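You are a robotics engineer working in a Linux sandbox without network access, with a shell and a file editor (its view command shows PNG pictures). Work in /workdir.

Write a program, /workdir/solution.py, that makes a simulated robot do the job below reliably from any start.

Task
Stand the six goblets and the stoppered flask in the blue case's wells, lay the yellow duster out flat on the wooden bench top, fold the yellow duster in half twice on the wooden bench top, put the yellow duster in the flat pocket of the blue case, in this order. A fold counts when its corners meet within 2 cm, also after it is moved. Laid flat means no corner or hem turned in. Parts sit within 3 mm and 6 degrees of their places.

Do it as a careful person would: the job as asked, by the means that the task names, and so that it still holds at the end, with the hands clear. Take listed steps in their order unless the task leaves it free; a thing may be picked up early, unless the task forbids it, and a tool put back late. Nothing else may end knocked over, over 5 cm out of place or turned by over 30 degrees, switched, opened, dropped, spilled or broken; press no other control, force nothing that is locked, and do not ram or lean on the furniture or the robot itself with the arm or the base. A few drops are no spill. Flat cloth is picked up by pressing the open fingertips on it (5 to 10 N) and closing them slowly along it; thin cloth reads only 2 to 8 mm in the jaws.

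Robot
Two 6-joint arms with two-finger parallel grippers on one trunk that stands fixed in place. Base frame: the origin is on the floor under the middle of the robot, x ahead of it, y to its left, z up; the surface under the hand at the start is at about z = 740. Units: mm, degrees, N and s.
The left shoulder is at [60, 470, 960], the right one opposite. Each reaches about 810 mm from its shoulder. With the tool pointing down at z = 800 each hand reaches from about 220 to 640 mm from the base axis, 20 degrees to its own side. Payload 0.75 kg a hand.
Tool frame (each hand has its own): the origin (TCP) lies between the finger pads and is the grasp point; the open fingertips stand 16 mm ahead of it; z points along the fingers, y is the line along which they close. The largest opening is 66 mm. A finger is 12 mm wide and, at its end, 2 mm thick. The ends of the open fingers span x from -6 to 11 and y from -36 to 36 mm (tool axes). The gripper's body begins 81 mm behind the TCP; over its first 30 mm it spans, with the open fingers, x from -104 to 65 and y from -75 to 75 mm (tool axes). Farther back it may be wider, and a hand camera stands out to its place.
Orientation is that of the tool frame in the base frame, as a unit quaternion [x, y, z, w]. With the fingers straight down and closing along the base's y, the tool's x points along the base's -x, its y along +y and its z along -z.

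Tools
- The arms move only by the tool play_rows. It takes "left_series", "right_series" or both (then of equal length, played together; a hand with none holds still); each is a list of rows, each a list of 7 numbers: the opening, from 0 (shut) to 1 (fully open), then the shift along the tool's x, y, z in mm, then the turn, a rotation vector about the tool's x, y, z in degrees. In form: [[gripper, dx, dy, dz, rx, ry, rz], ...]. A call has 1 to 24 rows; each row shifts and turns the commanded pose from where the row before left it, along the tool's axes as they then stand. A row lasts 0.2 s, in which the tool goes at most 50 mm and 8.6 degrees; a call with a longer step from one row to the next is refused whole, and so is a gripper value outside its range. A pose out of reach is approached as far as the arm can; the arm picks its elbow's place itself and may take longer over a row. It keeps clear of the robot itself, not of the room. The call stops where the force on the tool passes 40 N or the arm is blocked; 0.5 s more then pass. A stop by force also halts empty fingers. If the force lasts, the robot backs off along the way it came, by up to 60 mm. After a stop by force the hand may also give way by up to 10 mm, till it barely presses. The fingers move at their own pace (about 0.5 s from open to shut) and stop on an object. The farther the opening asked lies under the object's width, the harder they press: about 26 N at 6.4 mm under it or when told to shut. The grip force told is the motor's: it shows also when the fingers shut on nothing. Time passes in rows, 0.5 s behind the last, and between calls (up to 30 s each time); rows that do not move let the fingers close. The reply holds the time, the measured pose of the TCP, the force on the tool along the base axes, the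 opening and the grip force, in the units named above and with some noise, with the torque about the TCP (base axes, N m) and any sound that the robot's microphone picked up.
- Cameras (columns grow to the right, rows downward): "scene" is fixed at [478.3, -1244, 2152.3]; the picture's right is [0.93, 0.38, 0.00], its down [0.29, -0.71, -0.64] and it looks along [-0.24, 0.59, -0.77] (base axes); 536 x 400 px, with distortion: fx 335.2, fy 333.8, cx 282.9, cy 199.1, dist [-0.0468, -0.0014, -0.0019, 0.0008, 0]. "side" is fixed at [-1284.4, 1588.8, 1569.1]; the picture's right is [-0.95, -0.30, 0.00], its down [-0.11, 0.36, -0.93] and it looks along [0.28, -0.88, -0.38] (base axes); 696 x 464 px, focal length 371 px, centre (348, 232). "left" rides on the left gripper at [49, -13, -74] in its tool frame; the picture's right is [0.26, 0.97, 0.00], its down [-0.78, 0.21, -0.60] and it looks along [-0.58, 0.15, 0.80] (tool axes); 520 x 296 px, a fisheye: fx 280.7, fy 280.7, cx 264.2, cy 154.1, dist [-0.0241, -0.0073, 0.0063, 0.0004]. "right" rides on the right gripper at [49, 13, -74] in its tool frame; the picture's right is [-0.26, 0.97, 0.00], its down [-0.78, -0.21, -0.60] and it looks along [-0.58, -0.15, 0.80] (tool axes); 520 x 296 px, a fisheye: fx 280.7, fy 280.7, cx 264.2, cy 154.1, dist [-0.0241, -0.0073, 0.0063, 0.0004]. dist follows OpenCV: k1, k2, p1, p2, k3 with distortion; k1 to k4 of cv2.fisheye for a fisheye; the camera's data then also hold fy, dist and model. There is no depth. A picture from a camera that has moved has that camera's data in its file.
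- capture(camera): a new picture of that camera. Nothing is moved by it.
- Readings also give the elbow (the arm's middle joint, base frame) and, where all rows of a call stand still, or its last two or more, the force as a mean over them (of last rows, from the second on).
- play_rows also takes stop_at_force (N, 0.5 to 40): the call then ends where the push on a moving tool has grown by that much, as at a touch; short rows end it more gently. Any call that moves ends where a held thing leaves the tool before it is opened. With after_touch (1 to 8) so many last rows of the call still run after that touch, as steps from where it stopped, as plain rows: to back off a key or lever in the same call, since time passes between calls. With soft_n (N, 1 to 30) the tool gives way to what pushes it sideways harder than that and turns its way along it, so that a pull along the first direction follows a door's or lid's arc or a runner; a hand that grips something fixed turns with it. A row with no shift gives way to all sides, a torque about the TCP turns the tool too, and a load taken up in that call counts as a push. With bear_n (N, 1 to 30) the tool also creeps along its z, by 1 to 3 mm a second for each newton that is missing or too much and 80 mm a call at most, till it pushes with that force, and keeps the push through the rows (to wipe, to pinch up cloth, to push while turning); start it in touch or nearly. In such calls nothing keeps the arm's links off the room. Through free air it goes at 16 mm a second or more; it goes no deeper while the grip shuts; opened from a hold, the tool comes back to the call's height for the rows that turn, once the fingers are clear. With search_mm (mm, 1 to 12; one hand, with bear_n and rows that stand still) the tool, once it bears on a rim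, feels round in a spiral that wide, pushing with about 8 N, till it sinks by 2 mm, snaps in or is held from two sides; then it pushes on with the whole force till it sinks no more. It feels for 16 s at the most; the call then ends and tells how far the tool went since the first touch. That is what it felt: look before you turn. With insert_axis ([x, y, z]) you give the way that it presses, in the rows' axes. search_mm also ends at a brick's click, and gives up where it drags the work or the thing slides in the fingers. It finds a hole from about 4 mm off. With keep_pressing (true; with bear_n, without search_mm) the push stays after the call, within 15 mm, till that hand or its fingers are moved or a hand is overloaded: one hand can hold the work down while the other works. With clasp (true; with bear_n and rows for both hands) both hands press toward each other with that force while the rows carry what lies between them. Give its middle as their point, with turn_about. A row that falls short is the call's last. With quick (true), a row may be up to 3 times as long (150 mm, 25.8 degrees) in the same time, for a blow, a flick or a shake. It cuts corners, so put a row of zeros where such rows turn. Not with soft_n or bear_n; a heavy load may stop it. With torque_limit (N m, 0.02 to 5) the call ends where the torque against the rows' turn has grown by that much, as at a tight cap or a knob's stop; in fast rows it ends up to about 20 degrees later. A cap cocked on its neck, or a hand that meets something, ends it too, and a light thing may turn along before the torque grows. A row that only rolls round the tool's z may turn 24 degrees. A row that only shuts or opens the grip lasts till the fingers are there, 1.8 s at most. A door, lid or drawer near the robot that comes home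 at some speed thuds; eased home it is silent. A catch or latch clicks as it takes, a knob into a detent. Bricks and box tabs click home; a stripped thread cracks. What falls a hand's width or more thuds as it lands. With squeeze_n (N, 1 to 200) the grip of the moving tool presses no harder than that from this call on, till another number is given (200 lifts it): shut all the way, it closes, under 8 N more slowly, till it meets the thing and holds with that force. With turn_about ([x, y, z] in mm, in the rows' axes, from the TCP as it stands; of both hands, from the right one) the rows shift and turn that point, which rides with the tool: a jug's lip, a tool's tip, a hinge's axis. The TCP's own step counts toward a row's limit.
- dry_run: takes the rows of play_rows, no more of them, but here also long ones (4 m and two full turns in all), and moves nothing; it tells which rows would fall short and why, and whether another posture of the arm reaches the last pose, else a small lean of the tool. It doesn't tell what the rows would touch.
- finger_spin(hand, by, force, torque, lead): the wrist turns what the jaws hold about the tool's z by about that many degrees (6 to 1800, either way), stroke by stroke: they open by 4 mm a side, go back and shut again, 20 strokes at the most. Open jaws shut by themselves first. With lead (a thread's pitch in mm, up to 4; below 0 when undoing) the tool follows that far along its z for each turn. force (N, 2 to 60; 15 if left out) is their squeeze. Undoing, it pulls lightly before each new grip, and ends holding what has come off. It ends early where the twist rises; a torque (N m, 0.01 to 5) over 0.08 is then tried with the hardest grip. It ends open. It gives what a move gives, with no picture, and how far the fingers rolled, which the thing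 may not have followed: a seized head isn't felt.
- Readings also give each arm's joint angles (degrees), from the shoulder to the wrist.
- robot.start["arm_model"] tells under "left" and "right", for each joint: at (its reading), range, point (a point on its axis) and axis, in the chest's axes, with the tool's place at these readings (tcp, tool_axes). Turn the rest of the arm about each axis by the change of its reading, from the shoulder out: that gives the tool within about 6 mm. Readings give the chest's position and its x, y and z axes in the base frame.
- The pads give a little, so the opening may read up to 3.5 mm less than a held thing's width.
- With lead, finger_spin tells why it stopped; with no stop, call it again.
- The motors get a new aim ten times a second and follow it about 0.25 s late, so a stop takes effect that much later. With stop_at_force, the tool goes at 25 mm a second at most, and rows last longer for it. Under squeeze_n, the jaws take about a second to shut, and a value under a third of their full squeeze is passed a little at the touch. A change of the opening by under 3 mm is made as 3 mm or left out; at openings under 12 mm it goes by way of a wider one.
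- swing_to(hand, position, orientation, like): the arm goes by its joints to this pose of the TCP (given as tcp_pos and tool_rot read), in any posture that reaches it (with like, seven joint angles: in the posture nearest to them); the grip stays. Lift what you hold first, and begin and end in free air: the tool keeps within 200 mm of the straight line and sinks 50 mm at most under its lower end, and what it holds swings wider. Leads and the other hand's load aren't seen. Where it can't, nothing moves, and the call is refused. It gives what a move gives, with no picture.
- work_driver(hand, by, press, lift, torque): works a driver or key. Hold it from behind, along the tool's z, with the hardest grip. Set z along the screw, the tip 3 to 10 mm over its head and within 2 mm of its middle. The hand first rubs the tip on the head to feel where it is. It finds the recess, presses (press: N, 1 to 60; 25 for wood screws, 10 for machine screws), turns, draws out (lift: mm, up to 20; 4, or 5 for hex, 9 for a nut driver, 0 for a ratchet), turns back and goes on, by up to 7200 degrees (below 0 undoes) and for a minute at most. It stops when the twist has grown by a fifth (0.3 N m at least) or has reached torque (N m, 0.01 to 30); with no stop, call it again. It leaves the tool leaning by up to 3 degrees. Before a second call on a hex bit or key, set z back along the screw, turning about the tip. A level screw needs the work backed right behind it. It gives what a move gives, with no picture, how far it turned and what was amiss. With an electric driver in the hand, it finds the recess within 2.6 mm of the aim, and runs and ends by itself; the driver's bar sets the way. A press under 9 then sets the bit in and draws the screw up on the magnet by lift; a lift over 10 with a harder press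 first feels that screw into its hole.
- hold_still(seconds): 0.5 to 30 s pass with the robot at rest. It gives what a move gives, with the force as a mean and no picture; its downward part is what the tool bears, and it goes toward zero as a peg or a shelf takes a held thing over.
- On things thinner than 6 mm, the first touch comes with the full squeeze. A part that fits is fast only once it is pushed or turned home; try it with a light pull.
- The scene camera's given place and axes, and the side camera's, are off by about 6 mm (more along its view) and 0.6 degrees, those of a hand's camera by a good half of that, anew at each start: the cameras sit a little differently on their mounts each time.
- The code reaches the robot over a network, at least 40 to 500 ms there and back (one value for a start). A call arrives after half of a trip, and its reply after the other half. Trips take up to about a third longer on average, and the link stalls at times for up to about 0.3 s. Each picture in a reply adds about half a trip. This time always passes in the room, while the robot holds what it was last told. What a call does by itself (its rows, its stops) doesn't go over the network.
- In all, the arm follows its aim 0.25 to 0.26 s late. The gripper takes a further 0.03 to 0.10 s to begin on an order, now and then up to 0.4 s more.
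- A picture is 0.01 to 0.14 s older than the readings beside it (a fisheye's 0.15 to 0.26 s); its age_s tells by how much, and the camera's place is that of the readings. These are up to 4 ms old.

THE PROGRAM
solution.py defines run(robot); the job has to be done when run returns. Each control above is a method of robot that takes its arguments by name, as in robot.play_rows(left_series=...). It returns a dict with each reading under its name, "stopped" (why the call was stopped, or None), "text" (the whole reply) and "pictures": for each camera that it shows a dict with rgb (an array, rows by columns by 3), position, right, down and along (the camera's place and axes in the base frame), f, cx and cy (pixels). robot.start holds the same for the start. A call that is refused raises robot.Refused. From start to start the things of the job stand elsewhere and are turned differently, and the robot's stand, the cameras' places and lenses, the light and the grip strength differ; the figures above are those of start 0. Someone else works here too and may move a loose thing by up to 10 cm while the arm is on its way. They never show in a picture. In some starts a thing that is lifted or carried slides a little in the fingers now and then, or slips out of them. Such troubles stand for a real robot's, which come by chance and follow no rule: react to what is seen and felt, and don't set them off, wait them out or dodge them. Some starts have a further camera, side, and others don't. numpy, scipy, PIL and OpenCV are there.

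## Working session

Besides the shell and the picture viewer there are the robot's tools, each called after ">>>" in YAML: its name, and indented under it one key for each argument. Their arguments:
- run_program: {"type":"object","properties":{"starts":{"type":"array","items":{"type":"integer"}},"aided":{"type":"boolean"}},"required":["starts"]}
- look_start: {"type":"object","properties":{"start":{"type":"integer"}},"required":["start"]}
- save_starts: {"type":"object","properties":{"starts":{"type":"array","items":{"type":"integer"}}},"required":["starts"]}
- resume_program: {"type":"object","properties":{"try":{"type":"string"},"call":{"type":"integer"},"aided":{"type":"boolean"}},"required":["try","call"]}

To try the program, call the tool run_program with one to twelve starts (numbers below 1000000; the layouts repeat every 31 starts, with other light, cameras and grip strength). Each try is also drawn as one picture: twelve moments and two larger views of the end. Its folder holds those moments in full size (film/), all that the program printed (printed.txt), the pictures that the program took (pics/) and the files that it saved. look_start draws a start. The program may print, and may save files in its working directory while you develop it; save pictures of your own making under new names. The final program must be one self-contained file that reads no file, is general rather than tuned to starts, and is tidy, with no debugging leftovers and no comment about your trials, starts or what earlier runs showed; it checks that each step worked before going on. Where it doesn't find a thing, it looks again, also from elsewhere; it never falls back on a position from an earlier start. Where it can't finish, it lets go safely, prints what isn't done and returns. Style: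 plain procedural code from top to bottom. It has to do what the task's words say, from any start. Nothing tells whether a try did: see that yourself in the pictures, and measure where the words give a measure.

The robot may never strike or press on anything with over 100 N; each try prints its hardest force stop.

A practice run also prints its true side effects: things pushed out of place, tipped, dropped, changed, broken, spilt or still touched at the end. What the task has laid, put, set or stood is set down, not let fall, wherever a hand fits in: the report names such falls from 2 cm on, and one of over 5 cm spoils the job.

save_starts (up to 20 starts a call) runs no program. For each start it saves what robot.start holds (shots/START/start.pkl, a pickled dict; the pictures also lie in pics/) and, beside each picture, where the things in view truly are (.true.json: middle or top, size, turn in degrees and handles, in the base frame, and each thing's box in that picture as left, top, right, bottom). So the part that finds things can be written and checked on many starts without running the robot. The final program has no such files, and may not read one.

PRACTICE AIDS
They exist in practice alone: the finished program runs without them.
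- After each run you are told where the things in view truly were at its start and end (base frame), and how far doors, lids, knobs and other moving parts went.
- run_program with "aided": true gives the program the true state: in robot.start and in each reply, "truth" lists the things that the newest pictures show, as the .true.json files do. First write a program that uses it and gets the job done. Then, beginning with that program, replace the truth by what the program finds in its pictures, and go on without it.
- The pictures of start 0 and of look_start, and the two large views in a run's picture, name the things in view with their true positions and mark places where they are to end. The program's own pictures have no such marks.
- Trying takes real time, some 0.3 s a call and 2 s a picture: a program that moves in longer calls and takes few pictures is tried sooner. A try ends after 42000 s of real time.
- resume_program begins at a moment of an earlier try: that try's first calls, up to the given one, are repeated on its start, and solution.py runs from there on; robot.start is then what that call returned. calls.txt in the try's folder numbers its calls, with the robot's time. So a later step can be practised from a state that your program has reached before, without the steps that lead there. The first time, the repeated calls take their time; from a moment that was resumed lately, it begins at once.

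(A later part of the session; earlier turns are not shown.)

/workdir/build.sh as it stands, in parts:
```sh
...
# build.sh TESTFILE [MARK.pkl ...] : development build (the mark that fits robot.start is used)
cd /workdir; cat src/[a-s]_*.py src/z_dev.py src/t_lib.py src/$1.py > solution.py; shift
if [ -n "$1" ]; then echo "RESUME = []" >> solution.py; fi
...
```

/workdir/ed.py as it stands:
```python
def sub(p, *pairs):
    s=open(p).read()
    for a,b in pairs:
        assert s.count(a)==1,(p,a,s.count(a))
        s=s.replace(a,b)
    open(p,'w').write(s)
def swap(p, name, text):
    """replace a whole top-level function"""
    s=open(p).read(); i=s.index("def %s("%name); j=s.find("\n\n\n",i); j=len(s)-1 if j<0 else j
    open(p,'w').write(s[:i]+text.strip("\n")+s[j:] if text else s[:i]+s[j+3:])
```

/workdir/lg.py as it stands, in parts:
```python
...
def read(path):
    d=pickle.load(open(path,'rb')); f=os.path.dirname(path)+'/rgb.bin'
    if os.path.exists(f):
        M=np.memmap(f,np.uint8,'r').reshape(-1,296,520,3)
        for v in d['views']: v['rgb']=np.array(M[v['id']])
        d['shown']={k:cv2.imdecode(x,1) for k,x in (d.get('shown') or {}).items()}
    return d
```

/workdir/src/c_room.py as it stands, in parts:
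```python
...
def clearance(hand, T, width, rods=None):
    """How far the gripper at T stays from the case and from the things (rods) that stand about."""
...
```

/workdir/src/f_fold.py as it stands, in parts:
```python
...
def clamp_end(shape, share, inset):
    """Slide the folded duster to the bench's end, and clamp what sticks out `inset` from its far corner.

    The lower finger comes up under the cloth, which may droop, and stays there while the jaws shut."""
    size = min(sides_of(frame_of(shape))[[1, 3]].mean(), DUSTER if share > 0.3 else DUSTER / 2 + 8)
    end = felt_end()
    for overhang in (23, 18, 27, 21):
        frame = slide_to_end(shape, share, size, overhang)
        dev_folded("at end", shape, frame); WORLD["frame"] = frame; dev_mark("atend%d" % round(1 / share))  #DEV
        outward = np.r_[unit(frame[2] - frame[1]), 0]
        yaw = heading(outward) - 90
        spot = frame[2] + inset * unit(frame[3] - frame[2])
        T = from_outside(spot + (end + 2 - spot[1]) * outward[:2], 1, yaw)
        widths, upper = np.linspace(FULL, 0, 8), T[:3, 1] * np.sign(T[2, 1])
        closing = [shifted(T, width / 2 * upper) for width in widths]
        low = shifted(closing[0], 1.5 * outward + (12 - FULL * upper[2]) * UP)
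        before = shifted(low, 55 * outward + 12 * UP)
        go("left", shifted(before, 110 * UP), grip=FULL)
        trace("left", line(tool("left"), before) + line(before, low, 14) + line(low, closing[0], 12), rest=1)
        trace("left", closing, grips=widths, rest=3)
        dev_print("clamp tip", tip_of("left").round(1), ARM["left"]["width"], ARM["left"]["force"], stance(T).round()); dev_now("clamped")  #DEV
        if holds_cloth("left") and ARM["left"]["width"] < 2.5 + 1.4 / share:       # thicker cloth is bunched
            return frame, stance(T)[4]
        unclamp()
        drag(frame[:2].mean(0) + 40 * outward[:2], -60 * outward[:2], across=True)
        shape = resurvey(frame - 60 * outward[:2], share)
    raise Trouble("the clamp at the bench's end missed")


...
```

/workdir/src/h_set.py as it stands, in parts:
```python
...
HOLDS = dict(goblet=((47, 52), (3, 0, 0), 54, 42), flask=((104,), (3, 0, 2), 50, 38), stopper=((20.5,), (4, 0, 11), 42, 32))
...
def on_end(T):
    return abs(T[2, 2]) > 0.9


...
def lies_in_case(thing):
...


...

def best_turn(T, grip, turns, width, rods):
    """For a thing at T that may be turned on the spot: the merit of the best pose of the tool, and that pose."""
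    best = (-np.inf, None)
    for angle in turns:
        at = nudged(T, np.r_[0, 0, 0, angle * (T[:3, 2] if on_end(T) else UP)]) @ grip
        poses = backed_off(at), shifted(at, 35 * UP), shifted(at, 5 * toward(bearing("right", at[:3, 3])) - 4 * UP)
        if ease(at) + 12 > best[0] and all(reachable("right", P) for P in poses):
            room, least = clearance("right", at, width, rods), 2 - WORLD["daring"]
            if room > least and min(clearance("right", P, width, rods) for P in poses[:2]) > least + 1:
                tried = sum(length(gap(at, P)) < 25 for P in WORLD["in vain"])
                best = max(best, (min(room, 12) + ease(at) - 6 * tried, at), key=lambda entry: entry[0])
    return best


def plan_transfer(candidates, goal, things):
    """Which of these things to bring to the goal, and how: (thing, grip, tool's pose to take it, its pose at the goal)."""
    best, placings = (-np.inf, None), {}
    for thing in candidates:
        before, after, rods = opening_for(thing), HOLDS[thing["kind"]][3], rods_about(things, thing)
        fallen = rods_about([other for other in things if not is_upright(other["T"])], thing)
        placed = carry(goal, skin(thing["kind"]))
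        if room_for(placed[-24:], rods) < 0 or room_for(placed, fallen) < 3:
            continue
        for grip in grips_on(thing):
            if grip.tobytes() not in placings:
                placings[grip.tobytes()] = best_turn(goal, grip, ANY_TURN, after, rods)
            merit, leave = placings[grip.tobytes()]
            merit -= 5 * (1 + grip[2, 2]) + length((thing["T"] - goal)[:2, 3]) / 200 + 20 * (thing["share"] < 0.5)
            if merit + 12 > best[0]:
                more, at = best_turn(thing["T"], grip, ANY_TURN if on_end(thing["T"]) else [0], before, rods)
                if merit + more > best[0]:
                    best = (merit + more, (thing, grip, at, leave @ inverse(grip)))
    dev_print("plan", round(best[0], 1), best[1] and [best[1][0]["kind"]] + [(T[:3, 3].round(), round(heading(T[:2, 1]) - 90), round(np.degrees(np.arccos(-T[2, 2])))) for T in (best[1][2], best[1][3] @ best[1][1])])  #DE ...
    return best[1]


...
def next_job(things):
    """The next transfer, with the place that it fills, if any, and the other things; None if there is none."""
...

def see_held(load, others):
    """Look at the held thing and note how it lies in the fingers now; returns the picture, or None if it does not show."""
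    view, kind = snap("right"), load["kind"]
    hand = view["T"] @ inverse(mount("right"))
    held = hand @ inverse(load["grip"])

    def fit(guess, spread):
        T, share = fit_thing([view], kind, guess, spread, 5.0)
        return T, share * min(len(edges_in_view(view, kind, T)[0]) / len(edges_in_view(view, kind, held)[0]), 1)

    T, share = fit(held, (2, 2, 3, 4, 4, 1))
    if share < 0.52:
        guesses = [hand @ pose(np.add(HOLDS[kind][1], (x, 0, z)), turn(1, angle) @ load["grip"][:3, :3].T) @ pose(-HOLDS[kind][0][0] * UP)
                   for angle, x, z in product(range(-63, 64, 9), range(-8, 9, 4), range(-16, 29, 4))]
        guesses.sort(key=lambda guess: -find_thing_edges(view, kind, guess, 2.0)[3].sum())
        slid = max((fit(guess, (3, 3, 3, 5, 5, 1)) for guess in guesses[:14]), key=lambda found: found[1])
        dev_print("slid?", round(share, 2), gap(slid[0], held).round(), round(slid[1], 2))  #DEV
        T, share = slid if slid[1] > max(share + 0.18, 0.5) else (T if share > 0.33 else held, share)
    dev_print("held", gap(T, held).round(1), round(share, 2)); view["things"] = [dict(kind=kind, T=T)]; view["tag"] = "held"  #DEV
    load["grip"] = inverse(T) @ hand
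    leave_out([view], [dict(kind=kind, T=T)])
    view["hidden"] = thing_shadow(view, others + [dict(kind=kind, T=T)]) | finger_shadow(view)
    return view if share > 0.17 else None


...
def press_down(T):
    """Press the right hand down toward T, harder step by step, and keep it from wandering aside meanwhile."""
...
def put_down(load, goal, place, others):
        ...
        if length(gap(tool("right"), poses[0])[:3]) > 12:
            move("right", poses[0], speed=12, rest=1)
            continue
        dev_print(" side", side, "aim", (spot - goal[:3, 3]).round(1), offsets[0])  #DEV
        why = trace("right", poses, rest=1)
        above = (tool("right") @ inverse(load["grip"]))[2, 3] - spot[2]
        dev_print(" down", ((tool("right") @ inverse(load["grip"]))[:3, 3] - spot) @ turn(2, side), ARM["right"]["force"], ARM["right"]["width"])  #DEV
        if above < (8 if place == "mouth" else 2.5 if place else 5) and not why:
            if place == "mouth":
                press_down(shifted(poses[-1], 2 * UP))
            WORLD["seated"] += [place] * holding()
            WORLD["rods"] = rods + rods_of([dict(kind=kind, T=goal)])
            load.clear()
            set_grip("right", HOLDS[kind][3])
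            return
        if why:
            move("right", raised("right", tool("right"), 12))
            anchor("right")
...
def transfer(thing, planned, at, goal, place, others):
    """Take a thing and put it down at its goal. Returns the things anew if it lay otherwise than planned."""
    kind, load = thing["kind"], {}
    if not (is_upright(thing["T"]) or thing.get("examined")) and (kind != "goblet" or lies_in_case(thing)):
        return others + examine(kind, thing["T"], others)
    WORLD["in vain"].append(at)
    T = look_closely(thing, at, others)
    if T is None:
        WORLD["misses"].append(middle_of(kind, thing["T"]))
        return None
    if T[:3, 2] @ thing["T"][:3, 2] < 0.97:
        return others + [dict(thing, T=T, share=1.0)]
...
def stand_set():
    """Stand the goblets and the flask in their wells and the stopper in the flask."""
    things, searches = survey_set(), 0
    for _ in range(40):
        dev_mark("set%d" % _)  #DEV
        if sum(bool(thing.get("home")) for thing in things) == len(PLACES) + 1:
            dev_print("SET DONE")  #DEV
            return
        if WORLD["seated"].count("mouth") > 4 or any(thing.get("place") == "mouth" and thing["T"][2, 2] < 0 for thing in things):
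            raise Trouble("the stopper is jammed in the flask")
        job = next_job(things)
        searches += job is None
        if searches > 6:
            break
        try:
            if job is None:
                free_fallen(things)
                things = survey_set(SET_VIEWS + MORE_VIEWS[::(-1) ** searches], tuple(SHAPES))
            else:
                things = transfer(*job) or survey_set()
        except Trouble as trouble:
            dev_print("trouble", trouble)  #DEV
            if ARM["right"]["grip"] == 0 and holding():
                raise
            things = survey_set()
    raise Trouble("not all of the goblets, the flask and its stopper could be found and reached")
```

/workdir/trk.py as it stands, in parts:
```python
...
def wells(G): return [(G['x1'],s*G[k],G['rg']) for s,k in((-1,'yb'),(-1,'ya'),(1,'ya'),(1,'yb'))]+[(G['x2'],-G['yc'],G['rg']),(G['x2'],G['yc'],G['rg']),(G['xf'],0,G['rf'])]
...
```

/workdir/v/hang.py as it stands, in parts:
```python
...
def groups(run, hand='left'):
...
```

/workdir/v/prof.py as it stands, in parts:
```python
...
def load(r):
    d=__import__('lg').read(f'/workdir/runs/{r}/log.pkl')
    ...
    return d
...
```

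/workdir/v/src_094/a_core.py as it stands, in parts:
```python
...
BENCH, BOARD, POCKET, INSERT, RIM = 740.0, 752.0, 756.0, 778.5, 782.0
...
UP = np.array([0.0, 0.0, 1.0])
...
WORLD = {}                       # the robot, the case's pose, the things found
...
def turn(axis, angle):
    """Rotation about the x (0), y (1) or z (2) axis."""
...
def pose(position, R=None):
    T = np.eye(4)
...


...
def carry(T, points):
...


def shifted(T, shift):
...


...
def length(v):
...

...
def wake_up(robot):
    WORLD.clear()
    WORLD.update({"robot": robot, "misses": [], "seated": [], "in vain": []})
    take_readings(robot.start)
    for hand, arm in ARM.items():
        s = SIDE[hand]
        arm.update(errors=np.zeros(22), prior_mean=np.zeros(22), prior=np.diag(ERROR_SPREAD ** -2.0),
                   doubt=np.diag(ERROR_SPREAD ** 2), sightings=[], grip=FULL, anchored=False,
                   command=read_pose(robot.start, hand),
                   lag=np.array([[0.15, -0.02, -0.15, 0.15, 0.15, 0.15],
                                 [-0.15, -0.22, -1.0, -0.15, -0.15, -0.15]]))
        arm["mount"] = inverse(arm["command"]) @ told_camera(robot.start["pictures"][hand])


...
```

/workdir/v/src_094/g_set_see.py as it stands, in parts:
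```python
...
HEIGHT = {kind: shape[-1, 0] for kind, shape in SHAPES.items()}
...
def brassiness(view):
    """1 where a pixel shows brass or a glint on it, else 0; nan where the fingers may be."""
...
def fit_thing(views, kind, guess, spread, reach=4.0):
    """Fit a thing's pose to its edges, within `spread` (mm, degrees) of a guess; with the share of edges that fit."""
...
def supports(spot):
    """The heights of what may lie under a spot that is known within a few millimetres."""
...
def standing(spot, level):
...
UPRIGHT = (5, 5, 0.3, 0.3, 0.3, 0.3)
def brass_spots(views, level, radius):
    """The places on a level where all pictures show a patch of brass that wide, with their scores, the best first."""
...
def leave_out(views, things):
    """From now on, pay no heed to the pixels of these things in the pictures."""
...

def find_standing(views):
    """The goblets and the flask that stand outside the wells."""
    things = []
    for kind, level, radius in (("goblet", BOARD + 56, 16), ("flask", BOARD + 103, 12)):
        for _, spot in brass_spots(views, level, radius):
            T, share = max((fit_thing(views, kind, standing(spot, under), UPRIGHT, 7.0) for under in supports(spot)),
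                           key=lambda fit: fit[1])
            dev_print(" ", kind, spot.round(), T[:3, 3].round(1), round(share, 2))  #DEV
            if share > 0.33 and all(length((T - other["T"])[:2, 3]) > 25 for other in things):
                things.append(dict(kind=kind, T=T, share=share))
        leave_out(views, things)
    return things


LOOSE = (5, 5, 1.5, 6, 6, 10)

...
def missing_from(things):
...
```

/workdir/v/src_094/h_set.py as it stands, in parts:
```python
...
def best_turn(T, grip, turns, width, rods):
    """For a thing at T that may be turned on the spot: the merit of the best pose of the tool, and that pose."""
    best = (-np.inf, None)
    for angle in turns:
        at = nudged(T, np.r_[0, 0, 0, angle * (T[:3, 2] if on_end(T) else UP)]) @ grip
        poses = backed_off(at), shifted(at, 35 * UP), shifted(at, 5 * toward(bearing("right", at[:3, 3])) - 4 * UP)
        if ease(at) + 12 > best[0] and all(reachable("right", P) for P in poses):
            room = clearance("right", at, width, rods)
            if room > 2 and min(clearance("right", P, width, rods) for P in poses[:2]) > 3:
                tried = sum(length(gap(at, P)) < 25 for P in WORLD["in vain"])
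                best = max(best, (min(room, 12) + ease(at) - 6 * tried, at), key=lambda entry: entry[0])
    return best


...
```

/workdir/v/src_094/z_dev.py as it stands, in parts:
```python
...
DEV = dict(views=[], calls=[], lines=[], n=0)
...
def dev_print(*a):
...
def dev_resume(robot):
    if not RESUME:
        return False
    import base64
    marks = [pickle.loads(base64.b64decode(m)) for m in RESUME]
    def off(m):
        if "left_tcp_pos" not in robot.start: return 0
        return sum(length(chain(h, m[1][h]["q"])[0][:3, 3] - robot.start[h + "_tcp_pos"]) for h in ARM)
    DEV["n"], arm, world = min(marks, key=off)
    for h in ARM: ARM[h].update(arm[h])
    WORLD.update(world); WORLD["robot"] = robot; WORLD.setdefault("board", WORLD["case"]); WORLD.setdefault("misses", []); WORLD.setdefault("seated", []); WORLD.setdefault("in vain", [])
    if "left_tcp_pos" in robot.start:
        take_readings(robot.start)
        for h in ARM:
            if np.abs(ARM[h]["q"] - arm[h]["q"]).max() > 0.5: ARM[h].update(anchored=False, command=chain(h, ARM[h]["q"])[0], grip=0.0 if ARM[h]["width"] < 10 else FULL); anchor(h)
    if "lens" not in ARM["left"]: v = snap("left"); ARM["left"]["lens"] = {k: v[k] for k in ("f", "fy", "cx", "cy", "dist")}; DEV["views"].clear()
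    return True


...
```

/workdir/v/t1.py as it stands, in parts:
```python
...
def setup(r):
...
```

```bash
cd /workdir && cat > /tmp/e2.py <<'E'
from ed import *
sub('src/a_core.py',('"in vain": []})','"in vain": [], "daring": 0})'))
sub('src/z_dev.py',('WORLD.setdefault("in vain", [])','WORLD.setdefault("in vain", []); WORLD.setdefault("daring", 0)'))
sub('src/h_set.py',
("def best_turn(T, grip, turns, width, rods):","def best_turn(T, grip, turns, width, rods, least=2):"),
("""            room, least = clearance("right", at, width, rods), 2 - WORLD["daring"]
""","""            room = clearance("right", at, width, rods)
"""),
("""ANY_TURN if on_end(thing["T"]) else [0], before, rods)""","""ANY_TURN if on_end(thing["T"]) else [0], before, rods, 2 - WORLD["daring"])"""),
("""            if place == "mouth":
                press_down(shifted(poses[-1], 2 * UP))""",
"""            if place == "mouth" and firmly_held(load):
                press_down(shifted(poses[-1], 2 * UP))"""),
("""def see_held(load, others):""",
"""def firmly_held(load):
    \"\"\"Whether the held thing lies well on the pads, so that the fingers can press it down.\"\"\"
    heights, pad = HOLDS[load["kind"]][:2]
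    return length(carry(load["grip"], np.array(pad, float)) - heights[0] * UP) < 6 and load["grip"][2, 2] < -0.55


def see_held(load, others):"""),
("""        job = next_job(things)
        searches += job is None
""","""        job = next_job(things)
        if job and not searches and job[0]["kind"] != "goblet" and "goblet" in missing_from(things):
            job = None           # the missing goblet might lie in the way
        searches += job is None
        WORLD["daring"] = min(2 * searches, 6)       # so much less room is then asked for round a fallen thing
"""))
sub('src/g_set_see.py',
("""    \"\"\"The goblets and the flask that stand outside the wells.\"\"\"
    things = []
""","""    \"\"\"The goblets, either way up, and the flask that stand outside the wells.\"\"\"
    things, ways_up = [], dict(goblet=[np.eye(4), pose(HEIGHT["goblet"] * UP, turn(1, 180))], flask=[np.eye(4)])
"""),
("""            T, share = max((fit_thing(views, kind, standing(spot, under), UPRIGHT, 7.0) for under in supports(spot)),
                           key=lambda fit: fit[1])
""","""            fits = [fit_thing(views, kind, standing(spot, under) @ way_up, UPRIGHT, 7.0)
                    for under, way_up in product(supports(spot), ways_up[kind])]
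            T, share = max(fits, key=lambda fit: fit[1] + 0.03 * fit[0][2, 2])
            DEV.setdefault("ups", []).append((kind, spot.round(), [round(f[1], 2) for f in fits]))  #DEV
"""))
E
PYTHONPATH=. python3 /tmp/e2.py; ./build.sh t_full; cat > v/inv.py <<'E'
from t1 import *
import sys
for r in sys.argv[1:]:
    d=setup(r); V=[v for v in d['views'] if v.get('tag')=='set']
    # groups of consecutive set views
    idx=[i for i,v in enumerate(d['views']) if v.get('tag')=='set']; G=[[idx[0]]]
    for a,b in zip(idx,idx[1:]):
        if b==a+1: G[-1].append(b)
        else: G.append([b])
    for k in ([0,3] + ([len(G)-6] if r[-2:] in('69',) else [7] if r[-2:]=='78' else [])):
        vs=[d['views'][i] for i in G[k]][:4]
        for v in vs: v.pop('brass',None)
        th=[t for t in vs[0].get('things',[]) if t.get('home')]
        leave_out(vs,th); DEV['ups']=[]; find_standing(vs)
        print(r,k,[f for kind,s,f in DEV['ups'] if kind=='goblet' and max(f)>0.22])
E
cd v; (python3 inv.py 094_start69 094_start76 094_start66 > /tmp/a.txt & python3 inv.py 094_start78 094_start82 094_start84 > /tmp/b.txt; wait); cat /tmp/a.txt /tmp/b.txt
```

```text
094_start69 0 [[0.6, 0.46], [0.6, 0.45], [0.53, 0.39], [0.65, 0.43], [0.48, 0.65], [0.1, 0.24]]
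094_start69 3 [[0.72, 0.43], [0.21, 0.56], [0.47, 0.63]]
094_start69 8 [[0.21, 0.64]]
094_start76 0 [[0.59, 0.56], [0.58, 0.47], [0.52, 0.59], [0.55, 0.45], [0.48, 0.36], [0.59, 0.66]]
094_start76 3 [[0.54, 0.41], [0.5, 0.36], [0.56, 0.58]]
094_start66 0 [[0.6, 0.5], [0.65, 0.4], [0.49, 0.58], [0.42, 0.51], [0.43, 0.6]]
094_start66 3 [[0.54, 0.39], [0.5, 0.56]]
094_start78 0 [[0.66, 0.44], [0.64, 0.53], [0.66, 0.44], [0.67, 0.43], [0.63, 0.45], [0.51, 0.48]]
094_start78 3 [[0.65, 0.48], [0.65, 0.43], [0.37, 0.51]]
094_start78 7 [[0.21, 0.61]]
094_start82 0 [[0.55, 0.5], [0.56, 0.4], [0.54, 0.52], [0.51, 0.42], [0.4, 0.52]]
094_start82 3 [[0.53, 0.39], [0.49, 0.55]]
094_start84 0 [[0.62, 0.54], [0.56, 0.61], [0.43, 0.49], [0.59, 0.57], [0.53, 0.55], [0.54, 0.56], [0.1, 0.23]]
094_start84 3 [[0.55, 0.62], [0.67, 0.38], [0.55, 0.52], [0.1, 0.23], [0.11, 0.24]]
```

```bash
cd /workdir && grep -n "def dev_folded" -A14 src/z_dev.py; sed -n '/FLAT/,$p' runs/094_start80/log.txt | grep -v "hem \|MARK\|case " | cut -c1-260 | head -60
```

```text
169:def dev_folded(tag, shape, frame=None):
170-    if shape is None: return dev_print(tag, "no shape")
171-    frame = frame_of(shape) if frame is None else frame
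172-    c = dev_cloth(); t = dev_truth("yellow duster")[0] if c is not None else None
173-    text = ""
174-    if c is not None:
175-        d = {(i, j): length(c[i] - c[j]) for i in range(4) for j in range(i)}
176-        text = "open %.2f corners %s" % (t["lies_open"], c.round().astype(int).tolist())
177-        text += " APART %s" % sorted(round(v) for v in d.values() if v < 100)
178-    dev_print(tag, "area", round(shape["area"]), "sides", sides_of(frame).round().astype(int).tolist(), "dents", dents_of(shape, frame).round().astype(int).tolist(), text)
179-
180-
181-def dev_hems(hand, inward, reaches):
182-    c = dev_cloth() if dev_truth("yellow duster") else None
183-    text = ""
[508 1042s] FLAT open 0.98 top 747.0 corners [[231.0, 142.0, 742.0], [246.0, 414.0, 741.0], [516.0, 403.0, 741.0], [499.0, 138.0, 742.0]] sides [272, 270, 266, 268, 386, 375] {}
[509 1044s] frame [[234.0, 142.0], [502.0, 136.0], [527.0, 409.0], [246.0, 417.0]] goal [389. 220.] skew 7.1
[509 1044s]  open 0.98 top 747.0 corners [[231.0, 142.0, 742.0], [246.0, 414.0, 741.0], [516.0, 403.0, 741.0], [499.0, 138.0, 742.0]] sides [272, 270, 266, 268, 386, 375] {}
[512 1050s] hems right view 138 [132.9 137.2] true [-133.4  134.4] along [-18.  -5.] tilt 38
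[512 1050s] aim right shift 0.6 extra 3.0 size 274 270.0
[515 1054s] hems left view 139 [144. 131.] true [-143.8  126.4] along [ -5. -11.] tilt 0
[515 1054s] aim left shift -6.3 extra 0.0 size 274 275.0
[518 1060s] pinch right [366. 154. 744.] yaw 81 tilt 38 down [ 3.6  3.4  0.6  0.9 -0.4 -0.3] [ -8.  -13.9   8.4]
[521 1065s] pinch left [382. 399. 744.] yaw -94 tilt 0 down [ 0.6 -0.3 -4.  -0.  -0.1 -0.4] [-1.   0.2 10.7]
[524 1073s]  width 1.8
[527 1090s]  width 2.1
[528 1090s] pinched open 0.87 top 773.0 corners [[244.0, 144.0, 741.0], [265.0, 417.0, 741.0], [499.0, 408.0, 741.0], [483.0, 137.0, 742.0]] sides [274, 234, 271, 239, 366, 355] {}
[530 1092s] tent open 0.73 top 813.0 corners [[259.0, 148.0, 741.0], [289.0, 417.0, 741.0], [482.0, 406.0, 741.0], [463.0, 137.0, 742.0]] sides [271, 193, 270, 204, 341, 330] {}
[531 1092s] hems left view 140 [ 98.5 101.1] true [-96.6  96.7] along [-12. -17.] tilt 0
[532 1092s] hems right view 141 [107.7 102.1] true [-104.4   99.9] along [-13.  -8.] tilt 37
[532 1092s] TENT excess {'left': np.float64(7.6), 'right': np.float64(-0.6)} along 2.5
[535 1102s] stretch [-1.1 18.3 -6.4] span 254 [(1.8, array([ 7.3, -3.4, -0.2])), (2.1, array([-0.1,  1. , -5. ]))]
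[537 1104s] skew 2.5 drift 10
[538 1104s] hanging open 0.09 top 933.0 corners [[423.0, 79.0, 799.0], [442.0, 349.0, 786.0], [450.0, 358.0, 785.0], [442.0, 90.0, 796.0]] sides [271, 12, 268, 22, 281, 259] {}
[545 1121s] map view 142 n 1 area 39157.0 open 0.5
[545 1121s] FOLD1 area 39157 sides [137, 285, 138, 282] dents [4, 11, 6, 2] open 0.50 corners [[408, 77, 741], [408, 351, 742], [414, 357, 743], [419, 86, 744]] APART [9, 15]
[550 1137s] bench end 662 0.2749499 [ 280.  506. 1305.] board says 661.0151758890446
[553 1146s] felt [387.7 663.8 714.7] seen 662.0 [ 5.5  8.1 -6.4]
[554 1148s] to end [  0. 328.] -1 size 278
[558 1160s] drag [355. 299.] [ -1. 170.] -1 miss [ 6.9 -6.1 -3.  -0.3 -1.5  0.2] [ 4.3 -2.7  8.1]
[559 1162s]  then [ 6.3 -1.1 -2.5 -0.4 -2.7  0.1] [ 5.5 -2.6  7.6]
[564 1171s] map view 144 n 2 area 39798.0 open 0.5
[564 1171s] to end [  0. 158.] 2 size 278
[567 1180s] drag [357. 469.] [  2. 118.] 2 miss [ 3.5 -1.  -3.8  0.3 -0.5 -0.7] [-5.8 -5.2  7.1]
[571 1184s] map view 145 n 1 area 39696.0 open 0.51
[571 1184s] to end [ 0. 42.] 0 size 278
[574 1192s] drag [363. 585.] [ 0. 42.] 0 miss [ 2.6  0.  -4.1  0.2 -0.3 -0.5] [-6.6 -5.3  4.8]
[580 1205s] map view 147 n 2 area 39794.0 open 0.5
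[580 1205s] to end [0. 9.] 0 size 278
[583 1211s] drag [365. 618.] [0. 9.] 0 miss [ 3.9 -3.6 -4.2  0.2 -0.5  0. ] [-7.  -5.7 11. ]
[584 1213s]  then [ 2.3  3.8 -4.   0.1 -0.8  0.2] [ 1.4 -0.8  4.5]
[590 1224s] map view 149 n 2 area 38442.0 open 0.5
[590 1224s] to end [ 0. -4.] 1 size 278
[590 1224s] at end area 39157 sides [136, 279, 138, 277] dents [57, 55, 331, 334] open 0.50 corners [[416, 410, 741], [422, 682, 732], [428, 689, 733], [428, 419, 744]] APART [9, 15]
[594 1236s] clamp tip [386.1 662.6 743.3] 2.1 [-7.3 -9.4  9.3] [386. 665. 741. -91.  56. -90.]
[595 1236s] clamped open 0.49 top 764.0 corners [[416.0, 410.0, 741.0], [420.0, 682.0, 753.0], [426.0, 688.0, 757.0], [428.0, 420.0, 744.0]] sides [272, 9, 268, 16, 279, 262] {}
[602 1251s] map view 150 n 1 area 19538.0 open 0.26
[602 1251s] FOLD2 area 19538 sides [140, 145, 136, 137] dents [3, 8, 5, 6] open 0.26 corners [[417, 412, 741], [417, 418, 743], [423, 407, 741], [430, 421, 742]] APART [6, 8, 13, 13, 16, 16]
[610 1281s] drag [395. 449.] [ 10. 158.] 92 miss [ 2.8 -4.3 -2.4 -0.  -0.3  0. ] [-6.3 -5.1  8.8]
[611 1282s]  then [ 3.1  3.3 -2.   0.1 -1.1  0.2] [-0.7 -2.2  0.5]
[615 1289s] map view 152 n 2 area 19209.0 open 0.25
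[615 1289s] turned area 19209 sides [138, 141, 143, 132] dents [10, 4, 8, 4] open 0.25 corners [[440, 633, 741], [434, 633, 743], [444, 639, 741], [430, 645, 742]] APART [6, 7, 12, 13, 15, 16]
[615 1289s] to end [ 0. 38.] 1 size 136
[618 1296s] drag [378. 589.] [ 1. 38.] 1 miss [ 4.  -2.7 -2.5 -0.  -0.3 -0.8] [-6.3 -6.7  8.6]
[622 1303s] map view 153 n 1 area 18710.0 open 0.24
[622 1303s] to end [0. 3.] 0 size 136
[622 1303s] at end area 19209 sides [134, 140, 143, 132] dents [9, 5, 42, 32] open 0.24 corners [[446, 667, 741], [439, 667, 745], [450, 673, 741], [435, 679, 742]] APART [7, 8, 13, 13, 15, 16]
[626 1315s] clamp tip [419.3 663.4 743.3] 3.2 [ -8.8 -10.6   9.7] [419. 665. 741. -92.  56. -90.]
[627 1315s] clamped open 0.24 top 773.0 corners [[446.0, 669.0, 743.0], [439.0, 666.0, 756.0], [451.0, 670.0, 757.0], [436.0, 677.0, 756.0]] sides [15, 13, 16, 18, 15, 11] {}
[638 1350s] glance view 154 n 1 area 19273.0 open 0.26
[638 1350s] PACKED area 19273 sides [139, 137, 139, 140] dents [4, 2, 5, 7] open 0.26 corners [[432, 1, 760], [439, -21, 764], [451, -15, 762], [439, -6, 769]] APART [13, 14, 16, 17, 23, 25]
[639 1352s] room [ 3. 20. 18. 16.]
[645 1364s] END open 0.26 top 776.0 corners [[432.0, 1.0, 760.0], [439.0, -21.0, 764.0], [451.0, -15.0, 762.0], [439.0, -6.0, 769.0]] sides [23, 14, 17, 13, 25, 16] {}
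[645 1364s] real time 3970 MB 213 cpu 76
```

```bash
cd /workdir && cat > /tmp/e3.py <<'E'
from ed import *
swap('src/g_set_see.py','find_standing','''def find_standing(views):
    """The goblets and the flask that stand outside the wells, and goblets that have landed on their mouths."""
    things = []
    for kind, level, radius, way_up, least in (("goblet", 56, 16, np.eye(4), 0.33), ("flask", 103, 12, np.eye(4), 0.33),
                                               ("goblet", 58, 15, pose(HEIGHT["goblet"] * UP, turn(1, 180)), 0.43)):
        for _, spot in brass_spots(views, BOARD + level, radius):
            T, share = max((fit_thing(views, kind, standing(spot, under) @ way_up, UPRIGHT, 7.0) for under in supports(spot)),
                           key=lambda fit: fit[1])
            dev_print(" ", kind, spot.round(), T[:3, 3].round(1), round(share, 2))  #DEV
            if least > 0.4: DEV.setdefault("ups", []).append(round(share, 2))  #DEV
            if share > least and all(length((T - other["T"])[:2, 3]) > 25 for other in things):
                things.append(dict(kind=kind, T=T, share=share))
        leave_out(views, things)
    return things
''')
sub('src/h_set.py',('(kind != "goblet" or lies_in_case(thing)):','(kind != "goblet" or lies_in_case(thing) or on_end(thing["T"])):'))
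E
PYTHONPATH=. python3 /tmp/e3.py; ./build.sh t_full; sed -i "s/print(r,k,\[f for.*/print(r,k,sorted(DEV['ups'])[::-1][:3])/" v/inv.py; cd v; (python3 inv.py 094_start69 094_start76 094_start66 > /tmp/a.txt & python3 inv.py 094_start78 094_start82 094_start84 > /tmp/b.txt; wait); cat /tmp/a.txt /tmp/b.txt | tr '\n' ';'; cd ..; python3 - <<'E'
import glob,re,numpy as np
for r in sorted(glob.glob('runs/0[7-9]*')):
    try: L=open(r+'/log.txt').read().splitlines()
    except: continue
    cur={}
    for l in L:
        m=re.search(r'felt \[.*seen (\S+)',l)
        if m: cur['end']=float(m.group(1))
        for k in ('FOLD1','FOLD2','turned','at end','clamp tip','clamped open'):
            if '] '+k in l: cur[k]=l
        if 'PACKED' in l and 'at end' in cur and 'corners' in l:
            C=lambda s: np.array(eval(re.search(r'corners (\[\[.*?\]\])',s).group(1)))
            A=lambda s: max(eval(re.search(r'APART (\[.*\])',s).group(1)) or [0])
            SD=lambda s: re.search(r'sides (\[.*?\]) dents (\[.*?\])',s).groups()
            e=float(re.search(r'clamp tip \[\s*\S+\s+(\S+)',cur['clamp tip']).group(1)); w=re.search(r'\] (\S+) \[',cur['clamp tip'].split('tip')[1]).group(1)
            o=np.argsort(C(cur['at end'])[:,2])
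            print(r[5:],'F1',A(cur['FOLD1']) if 'FOLD1' in cur else '-','F2',A(cur['FOLD2']) if 'FOLD2' in cur else '-','end',A(cur['at end']),'P',A(l),'over',(C(cur['at end'])[:,1]-e).round().astype(int),'w',w,'z',(C(cur['clamped open'])[:,2]-740).astype(int),*SD(l))
E
```

```text
094_start69 0 [];094_start69 3 [];094_start69 8 [];094_start76 0 [0.09];094_start76 3 [0.07];094_start66 0 [0.08, 0.0];094_start66 3 [0.0];094_start78 0 [0.23, 0.1];094_start78 3 [0.28, 0.17];094_start78 7 [0.87, 0.28, 0.17];094_start82 0 [];094_start82 3 [];094_start84 0 [];094_start84 3 [];072_start3 F1 9 F2 11 end 15 P 9 over [13 16 12 12] w 3.4 z [21 20 17 13] [112, 138, 108, 138] [6, 2, 2, 1]
075_start1 F1 15 F2 14 end 15 P 12 over [13 11 16 23] w 3.1 z [17  9 13 23] [143, 133, 138, 140] [6, 2, 2, 6]
075_start20 F1 38 F2 41 end 38 P 54 over [-22   2   9  14] w 2.5 z [ 5  8 11 21] [133, 165, 138, 128] [5, 6, 10, 6]
079_start14 F1 5 F2 33 end 35 P 23 over [20 25 23 21] w 3.6 z [17 15 17 15] [125, 135, 116, 145] [8, 3, 3, 5]
080_start0 F1 24 F2 20 end 21 P 18 over [14  1 19 15] w 4.2 z [14  6 10  6] [145, 136, 127, 142] [10, 7, 2, 1]
080_start10 F1 6 F2 10 end 10 P 16 over [ 8 12 12  6] w 3.9 z [ 9 12 13  7] [147, 136, 111, 144] [8, 2, 3, 3]
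080_start13 F1 10 F2 9 end 16 P 14 over [14 10 18 16] w 3.2 z [ 9 10 18 18] [139, 134, 137, 137] [3, 0, 1, 3]
080_start14 F1 7 F2 16 end 16 P 22 over [11 16 24 22] w 3.2 z [14 16 17 15] [138, 138, 121, 137] [4, 1, 9, 1]
080_start19 F1 16 F2 23 end 23 P 25 over [19 16  9 -4] w 3.4 z [ 8 11  1  1] [135, 135, 124, 144] [10, 5, 7, 9]
080_start22 F1 14 F2 13 end 14 P 17 over [16 12 18  6] w 3.0 z [ 9 19 21  8] [115, 135, 126, 146] [8, 2, 6, 3]
080_start4 F1 11 F2 25 end 26 P 16 over [15 11  5 17] w 3.6 z [16 10  3 20] [145, 135, 114, 139] [9, 1, 3, 5]
080_start7 F1 4 F2 10 end 8 P 10 over [24 21 20 19] w 3.1 z [23 15 14  9] [141, 134, 143, 141] [3, 3, 4, 4]
082_start1 F1 12 F2 14 end 16 P 12 over [-1  8 13 12] w 3.1 z [ 1  6 12 16] [137, 137, 115, 138] [9, 4, 1, 3]
082_start12 F1 11 F2 9 end 8 P 12 over [15 14  8 10] w 2.9 z [12 17 16  8] [138, 133, 134, 141] [4, 2, 1, 3]
082_start2 F1 17 F2 20 end 19 P 23 over [ 2 14 18 16] w 3.2 z [ 1 18 18 22] [151, 129, 106, 145] [12, 3, 0, 4]
082_start21 F1 7 F2 15 end 17 P 13 over [13 10 21 21] w 2.8 z [10  7 27 21] [118, 141, 129, 139] [0, 4, 8, 5]
082_start5 F1 11 F2 13 end 15 P 16 over [12 21 21 17] w 2.9 z [13 28 26 19] [139, 132, 143, 140] [4, 1, 1, 5]
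082_start8 F1 8 F2 18 end 19 P 12 over [20 13 10 19] w 3.0 z [21 13  6 22] [128, 134, 106, 147] [10, 1, 1, 1]
082_start9 F1 6 F2 13 end 13 P 8 over [10 13 19 18] w 3.6 z [11 15 23 24] [145, 138, 115, 138] [7, 3, 1, 1]
094_start66 F1 10 F2 19 end 20 P 13 over [ 5 16 11  9] w 3.7 z [ 1 17 14 11] [129, 132, 122, 144] [13, 1, 4, 4]
094_start75 F1 10 F2 13 end 15 P 14 over [13 14 19 17] w 3.1 z [ 5 16 15 12] [137, 132, 136, 139] [5, 0, 0, 3]
094_start80 F1 15 F2 16 end 16 P 25 over [ 4  4 10 16] w 3.2 z [ 3 16 17 16] [139, 137, 139, 140] [4, 2, 5, 7]
094_start82 F1 9 F2 9 end 9 P 9 over [10 14 18 16] w 3.4 z [11 15 16 14] [129, 137, 128, 141] [7, 2, 8, 1]
094_start84 F1 4 F2 8 end 11 P 9 over [16 13 18 17] w 2.9 z [12  9 21 17] [108, 140, 123, 142] [6, 4, 4, 5]
```

```bash
cd /workdir && grep -h "\] room" runs/08*/log.txt runs/09*/log.txt | sed 's/.*room//' | tr '\n' ' '; cd v; cat > inv2.py <<'E'
from t1 import *
d=setup('094_start69')
idx=[i for i,v in enumerate(d['views']) if v.get('tag')=='set']; G=[[idx[0]]]
for a,b in zip(idx,idx[1:]):
    if b==a+1: G[-1].append(b)
    else: G.append([b])
for k in (3,8):
    vs=[d['views'][i] for i in G[k]][:4]
    for v in vs: v.pop('brass',None)
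    leave_out(vs,[t for t in vs[0].get('things',[]) if t.get('home')])
    for lv,r in ((56,16),(58,15),(56,15),(58,16),(54,13),(56,12)):
        print(k,lv,r,[(round(s,2),p.round().tolist()) for s,p in brass_spots(vs,BOARD+lv,r)][:4])
    DEV['lines'].clear(); print([(t['kind'],t['T'][:3,3].round(),round(t['T'][2,2]),round(t['share'],2)) for t in find_standing(vs)])
cv2.imwrite('a.png',np.vstack([np.hstack([v['rgb'][:,:,::-1] for v in vs[2:]]),np.hstack([cv2.cvtColor(np.uint8(np.nan_to_num(brassiness(v),nan=.3)*255),8) for v in vs[2:]])]))
E
python3 inv2.py
```

```text
 [ 2. 17. 26. 17.]  [ 8. 20. 19. 26.]  [14. 22. 19. 27.]  [ 5. 19. 18. 22.]  [26. 16. 18. 30.]  [30. 22. 24. 21.]  [19. 25. 24. 28.]  [14. 25. 19. 23.]  [17. 21. 22. 29.]  [ 8. 19. 24. 23.]  [ 9. 31. 13. 24.]  [35. 23. 17. 23.]  [18. 28. 13. 20.]  [29. 22. 19. 24.]  [19. 25. 17. 24.]  [27. 19. 21. 30.]  [15. 28. 17. 21.]  [ 3. 20. 18. 16.]  [30. 21. 19. 26.]  [40. 14. 19. 26.] 3 56 16 [(np.float32(0.42), [298.0, -315.0, 808.0]), (np.float32(0.34), [313.0, -265.0, 808.0]), (np.float32(0.34), [319.0, -225.0, 808.0]), (np.float32(0.13), [585.0, -245.0, 808.0])]
3 58 15 [(np.float32(0.42), [298.0, -315.0, 810.0]), (np.float32(0.4), [313.0, -265.0, 810.0]), (np.float32(0.35), [319.0, -225.0, 810.0]), (np.float32(0.14), [583.0, -245.0, 810.0])]
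3 56 15 [(np.float32(0.41), [298.0, -315.0, 808.0]), (np.float32(0.4), [311.0, -265.0, 808.0]), (np.float32(0.35), [317.0, -225.0, 808.0]), (np.float32(0.13), [585.0, -245.0, 808.0])]
3 58 16 [(np.float32(0.44), [298.0, -315.0, 810.0]), (np.float32(0.35), [319.0, -225.0, 810.0]), (np.float32(0.34), [313.0, -265.0, 810.0]), (np.float32(0.13), [583.0, -245.0, 810.0])]
3 54 13 [(np.float32(0.41), [311.0, -265.0, 806.0]), (np.float32(0.36), [296.0, -315.0, 806.0]), (np.float32(0.3), [315.0, -225.0, 806.0]), (np.float32(0.14), [499.0, -276.0, 806.0])]
3 56 12 [(np.float32(0.36), [311.0, -265.0, 808.0]), (np.float32(0.29), [292.0, -315.0, 808.0]), (np.float32(0.25), [319.0, -227.0, 808.0])]
[('goblet', array([ 298., -315.,  752.]), 1, 0.72), ('goblet', array([ 319., -226.,  752.]), 1, 0.47), ('flask', array([ 554., -229.,  752.]), 1, 0.85), ('flask', array([ 325., -256.,  752.]), 1, 0.45)]
8 56 16 [(np.float32(0.38), [313.0, -267.0, 808.0])]
8 58 15 [(np.float32(0.44), [313.0, -265.0, 810.0])]
8 56 15 [(np.float32(0.44), [311.0, -265.0, 808.0])]
8 58 16 [(np.float32(0.38), [313.0, -267.0, 810.0])]
8 54 13 [(np.float32(0.47), [313.0, -265.0, 806.0]), (np.float32(0.14), [736.0, -49.0, 806.0])]
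8 56 12 [(np.float32(0.41), [313.0, -265.0, 808.0])]
[('flask', array([ 326., -255.,  752.]), 1, 0.33)]
```

```bash
cd /workdir && cat > /tmp/e4.py <<'E'
from ed import *
sub('src/g_set_see.py',("""    things = []
    for kind, level, radius, way_up, least in (("goblet", 56, 16, np.eye(4), 0.33), ("flask", 103, 12, np.eye(4), 0.33),
                                               ("goblet", 58, 15, pose(HEIGHT["goblet"] * UP, turn(1, 180)), 0.43)):
""","""    things, upright, upside_down = [], np.eye(4), pose(HEIGHT["goblet"] * UP, turn(1, 180))
    for kind, level, radius, way_up, least in (("goblet", 56, 16, upright, 0.33), ("goblet", 58, 15, upside_down, 0.43),
                                               ("flask", 103, 12, upright, 0.33)):
"""))
sub('src/f_fold.py',("for overhang in (23, 18, 27, 21):","for overhang in (23, 18, 27, 21) if share > 0.3 else (28, 23, 26, 21):"))
E
PYTHONPATH=. python3 /tmp/e4.py; for s in 79 91; do grep -B13 "MISHAP a pinch missed" runs/094_start$s/log.txt | grep -v "hem \|MARK\|case " | cut -c1-200; done; sed -n 104,156p src/e_cloth.py
```

```text
[938 1820s]  open 0.95 top 751.0 corners [[283.0, 137.0, 742.0], [545.0, 72.0, 741.0], [612.0, 329.0, 741.0], [355.0, 391.0, 741.0]] sides [270, 265, 264, 264, 381, 371] {}
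[941 1825s] hems right view 211 [142.8 137.4] true [-133.2  136.4] along [-3.  4.] tilt 29
[941 1825s] aim right shift -4.7 extra 3.0 size 271 280.2
[944 1829s] hems left view 212 [133.6 140.3] true [-129.9  134.1] along [-12. -20.] tilt 0
[944 1829s] aim left shift 3.0 extra 0.0 size 271 273.9
[947 1833s] pinch right [409. 107. 744.] yaw 75 tilt 28 down [ 0.2 -0.3 -2.6  0.5  0.1  0.1] [-10.6 -16.3   9.7]
[950 1837s] pinch left [480. 345. 744.] yaw -105 tilt 0 down [ 6.6 -1.6 -5.3 -0.5 -1.  -0.1] [-8.3  2.6  8.8]
[953 1844s]  width 1.9
[956 1853s]  width 0.0
[956 1853s] MISHAP a pinch missed
--
[1146 2242s]  open 0.97 top 751.0 corners [[325.0, 380.0, 741.0], [259.0, 116.0, 741.0], [513.0, 51.0, 741.0], [586.0, 309.0, 741.0]] sides [272, 262, 269, 270, 379, 379] {}
[1149 2247s] hems right view 238 [131.1 140.4] true [-124.3  137.9] along [-6. -3.] tilt 18
[1149 2247s] aim right shift 0.8 extra 3.0 size 274 271.4
[1152 2251s] hems left view 239 [136.6 140.1] true [-132.5  137.8] along [-22. -22.] tilt 0
[1152 2251s] aim left shift -0.4 extra 0.0 size 274 276.7
[1155 2256s] pinch right [381.  89. 744.] yaw 75 tilt 18 down [ 0.6  0.8 -2.5  0.4  0.1 -0.1] [-4.8 -8.4  8.6]
[1158 2260s] pinch left [446. 325. 744.] yaw -104 tilt 0 down [ 1.1 -0.6 -5.4 -0.1 -0.2  0.5] [-1.5  0.5 10.2]
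[1161 2266s]  width 1.9
[1164 2273s]  width 0.0
[1164 2273s] MISHAP a pinch missed
[1019 2136s] frame [[239.0, 123.0], [512.0, 57.0], [575.0, 327.0], [302.0, 389.0]] goal [404. 176.] skew -0.2
[1019 2136s]  open 0.98 top 748.0 corners [[297.0, 385.0, 741.0], [240.0, 123.0, 741.0], [498.0, 60.0, 741.0], [556.0, 329.0, 741.0]] sides [268, 266, 275, 265, 382, 377] {}
[1022 2142s] hems right view 252 [145.9   nan] true [-138.4  127.2] along [ -7. -10.] tilt 21
[1022 2142s] aim right shift -9.4 extra 3.0 size 280 nan
[1025 2147s] hems left view 253 [147.  127.2] true [-145.2  119.7] along [ -8. -13.] tilt 0
[1025 2147s] aim left shift -8.3 extra 0.0 size 280 274.3
[1028 2152s] pinch right [370. 105. 744.] yaw 77 tilt 22 down [-0.7 -0.  -3.3  0.5 -0.1 -0.1] [ -8.4 -13.9  10. ]
[1031 2157s] pinch left [427. 348. 744.] yaw -103 tilt 0 down [-0.5  0.2 -2.8  0.  -0.   0. ] [-3.3  1.3  9.9]
[1034 2163s]  width 1.8
[1037 2172s]  width 0.0
[1037 2172s] MISHAP a pinch missed
def pocket_places(points):
    """Places as they lie from the pocket's middle, along the case's axes."""
    return (points - carry(WORLD["case"], POCKET_MIDDLE)[:2]) @ WORLD["case"][:2, :2]


def pinch_pose(hand, spot, yaw, tilt=0.0):
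    """The pose for a pinch, on the bench or in the pocket, if the arm reaches it and keeps clear there."""
    packed = np.all(np.abs(pocket_places(spot)) < POCKET_SIZE / 2)
    T = tips_at(hand, spot, POCKET + 8 - BENCH if packed else 4, yaw, tilt)
    if T is None or T[2, 2] > -0.7 or clearance(hand, shifted(T, (4 if packed else -4) * UP), PINCH_OPENING) < 7:
        return None
    return T


def downward(T, force):
    return dict(bear_n=force, insert_axis=(T[:3, :3].T @ -UP).tolist())


def press_on(hand, T):
    """Set the open fingertips on the cloth and keep them pressing there."""
    far = length(tool(hand)[:2, 3] - T[:2, 3]) > 60
    if (far and go(hand, raised(hand, T, np.clip(tool(hand)[2, 3] - T[2, 3], 60, 170)), grip=PINCH_OPENING)
            or go(hand, raised(hand, T, 40), grip=PINCH_OPENING) or move(hand, T, speed=14)):
        raise Trouble("the way to the duster is not free")
    play({hand: still_rows(hand, 6)}, keep_pressing=True, **downward(T, 6))
    dev_print("pinch", hand, carry(T, FINGERTIP).round(), "yaw", round(yaw_of(hand)), "tilt", round(np.degrees(np.arccos(-T[2, 2]))), "down", gap(tool(hand), T).round(1), ARM[hand]["force"])  #DEV


def gather(hand, T):
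    """Close the pressing fingertips along the cloth and lift a little. Tells whether they hold it."""
    for _ in range(3):
        widths = np.r_[np.arange(ARM[hand]["width"] - 4, 0, -4), 0, 0, 0]
        if not play({hand: [[w / FULL, 0.05 * (-1) ** k, 0, 0, 0, 0, 0] for k, w in enumerate(widths)]}, **downward(T, 6)):
            break
    ARM[hand]["grip"] = 0.0
    move(hand, raised(hand, T, 14), speed=12)
    anchor(hand)
    dev_print(" width", ARM[hand]["width"])  #DEV
    return holds_cloth(hand)


def pinch(hand, T):
    press_on(hand, T)
    return gather(hand, T)


def let_go(hands, rise=70.0):
    for hand in hands:
        ARM[hand]["grip"] = 30.0
    play({hand: still_rows(hand, 2) for hand in hands})
    lead({hand: [raised(hand, tool(hand), rise)] for hand in hands}, speed=18)
```

```bash
cd /workdir && python3 - <<'E'
import glob,re,numpy as np
rows=[]
for r in sorted(glob.glob('runs/0[89]*')):
    try: L=open(r+'/log.txt').read().splitlines()
    except: continue
    for i,l in enumerate(L):
        if '] pinch right' in l:
            back=L[max(i-14,0):i]
            c=[x for x in back if 'corners [[' in x]; f=[x for x in back if '] frame' in x]
            w=[x for x in L[i:i+7] if ' width ' in x]
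            if not c or not f or len(w)<2: continue
            C=np.array(eval(re.search(r'corners (\[\[.*?\]\])',c[-1]).group(1)))[:,:2]; F=np.array(eval(re.search(r'frame (\[\[.*?\]\])',f[-1]).group(1)))
            tip=np.array([float(x) for x in re.search(r'right \[(.*?)\]',l).group(1).split()])[:2]
            def inset(a,b): d=(b-a)/np.linalg.norm(b-a); return d[0]*(tip-a)[1]-d[1]*(tip-a)[0]
            a,b=[C[np.argmin(np.linalg.norm(C-F[k],axis=1))] for k in (0,1)]
            order='RL' if 'pinch left' in L[i+1] else 'old'
            rows.append((round(inset(a,b)),round(inset(F[0],F[1])),float(w[1].split()[-1]) if order=='RL' else float(w[0].split()[-1]),order,r[5:8]+r[14:],re.search(r'tilt (\d+)',l).group(1),re.search(r'down \[\s*(\S+)\s+(\S+)',l).groups()))
for x in sorted(rows): print(*x[:6],*x[6],end=' | ')
E
```

```text
0 10 1.7 RL 09481 24 2.3 2.5 | 0 15 2.1 RL 08024 34 2.5 4.6 | 1 12 0.0 RL 09479 28 0.2 -0.3 | 3 12 1.8 RL 09479 42 2.2 2. | 4 14 0.0 RL 09479 18 0.6 0.8 | 5 15 2.1 RL 08024 34 3.9 4.9 | 6 15 2.0 RL 0807 26 3. 3.5 | 6 16 2.0 RL 09466 30 2.9 1.9 | 7 10 2.0 RL 08014 44 2.1 2.7 | 7 15 1.9 RL 0807 28 2.8 3.2 | 8 13 1.7 RL 09481 28 3.3 3.3 | 8 14 1.9 RL 09482 26 0.3 0.3 | 8 16 2.0 RL 0807 26 3.7 3.9 | 8 17 1.9 RL 08024 32 2.1 4.2 | 9 11 2.0 RL 09475 30 0.5 4.8 | 9 12 1.7 RL 0828 22 2.6 4.6 | 9 14 1.5 RL 09472 24 -0.1 4.1 | 9 14 1.9 RL 08022 12 -0.1 3. | 9 15 1.6 RL 0807 30 2.7 5. | 9 15 2.2 RL 08019 16 2.6 3.5 | 9 16 1.6 RL 0807 24 1.3 4.5 | 10 12 1.6 RL 08010 38 1.1 5.7 | 10 15 1.8 RL 0807 30 2.9 2.4 | 10 15 2.2 RL 09466 26 1.2 2.3 | 10 16 2.1 RL 0822 34 1.7 4.2 | 11 10 1.8 RL 0825 34 4.5 4.2 | 11 13 1.8 RL 08014 36 0.6 2.7 | 11 13 2.2 RL 08221 30 3.6 8.5 | 11 14 1.6 RL 0822 34 -2.5 1. | 11 14 1.7 RL 08013 10 -0.7 -2.6 | 11 14 2.2 RL 08212 18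 2. 3.5 | 11 15 1.7 RL 0829 34 1.5 4.4 | 12 13 2.2 RL 08022 16 1.7 4.1 | 12 15 1.8 RL 0822 34 1.4 2.3 | 12 15 1.9 RL 0804 28 1.1 4. | 13 13 0.0 RL 09491 22 -0.7 -0. | 13 13 1.9 RL 09231 26 2.9 2.7 | 13 14 1.9 RL 08022 22 -0. 2.8 | 14 15 2.1 RL 09480 38 3.6 3.4 | 14 15 2.1 RL 09482 30 4.2 5.3 | 14 16 1.6 RL 0822 38 -0.7 2.5 | 14 16 2.0 RL 08013 28 4.8 1.3 | 14 17 1.9 RL 0804 36 2.1 2.4 | 14 20 1.9 RL 08024 34 1.9 1. | 15 15 1.8 RL 09484 18 -0.6 3.6 | 15 17 1.9 RL 09482 32 3.5 3. | 15 17 2.1 RL 09482 30 3.3 4. | 16 14 1.9 RL 08022 24 3.5 3.7 | 16 16 1.9 RL 09472 24 1.1 6.1 | 16 17 2.0 RL 08013 20 3.4 3.8 | 16 22 2.0 RL 08221 24 2.3 3.5 | 17 17 1.9 RL 09482 30 4.1 5. | 17 21 1.9 RL 0807 32 3.6 4. | 18 15 1.9 RL 0800 10 0.7 0.4 | 18 17 1.9 RL 0800 22 2.1 3.3 | 18 18 1.9 RL 0800 18 3.6 3.2 | 24 25 1.9 RL 09482 34 4.2 4.6 | 25 30 1.8 RL 0821 28 0.2 2.6 | 
```

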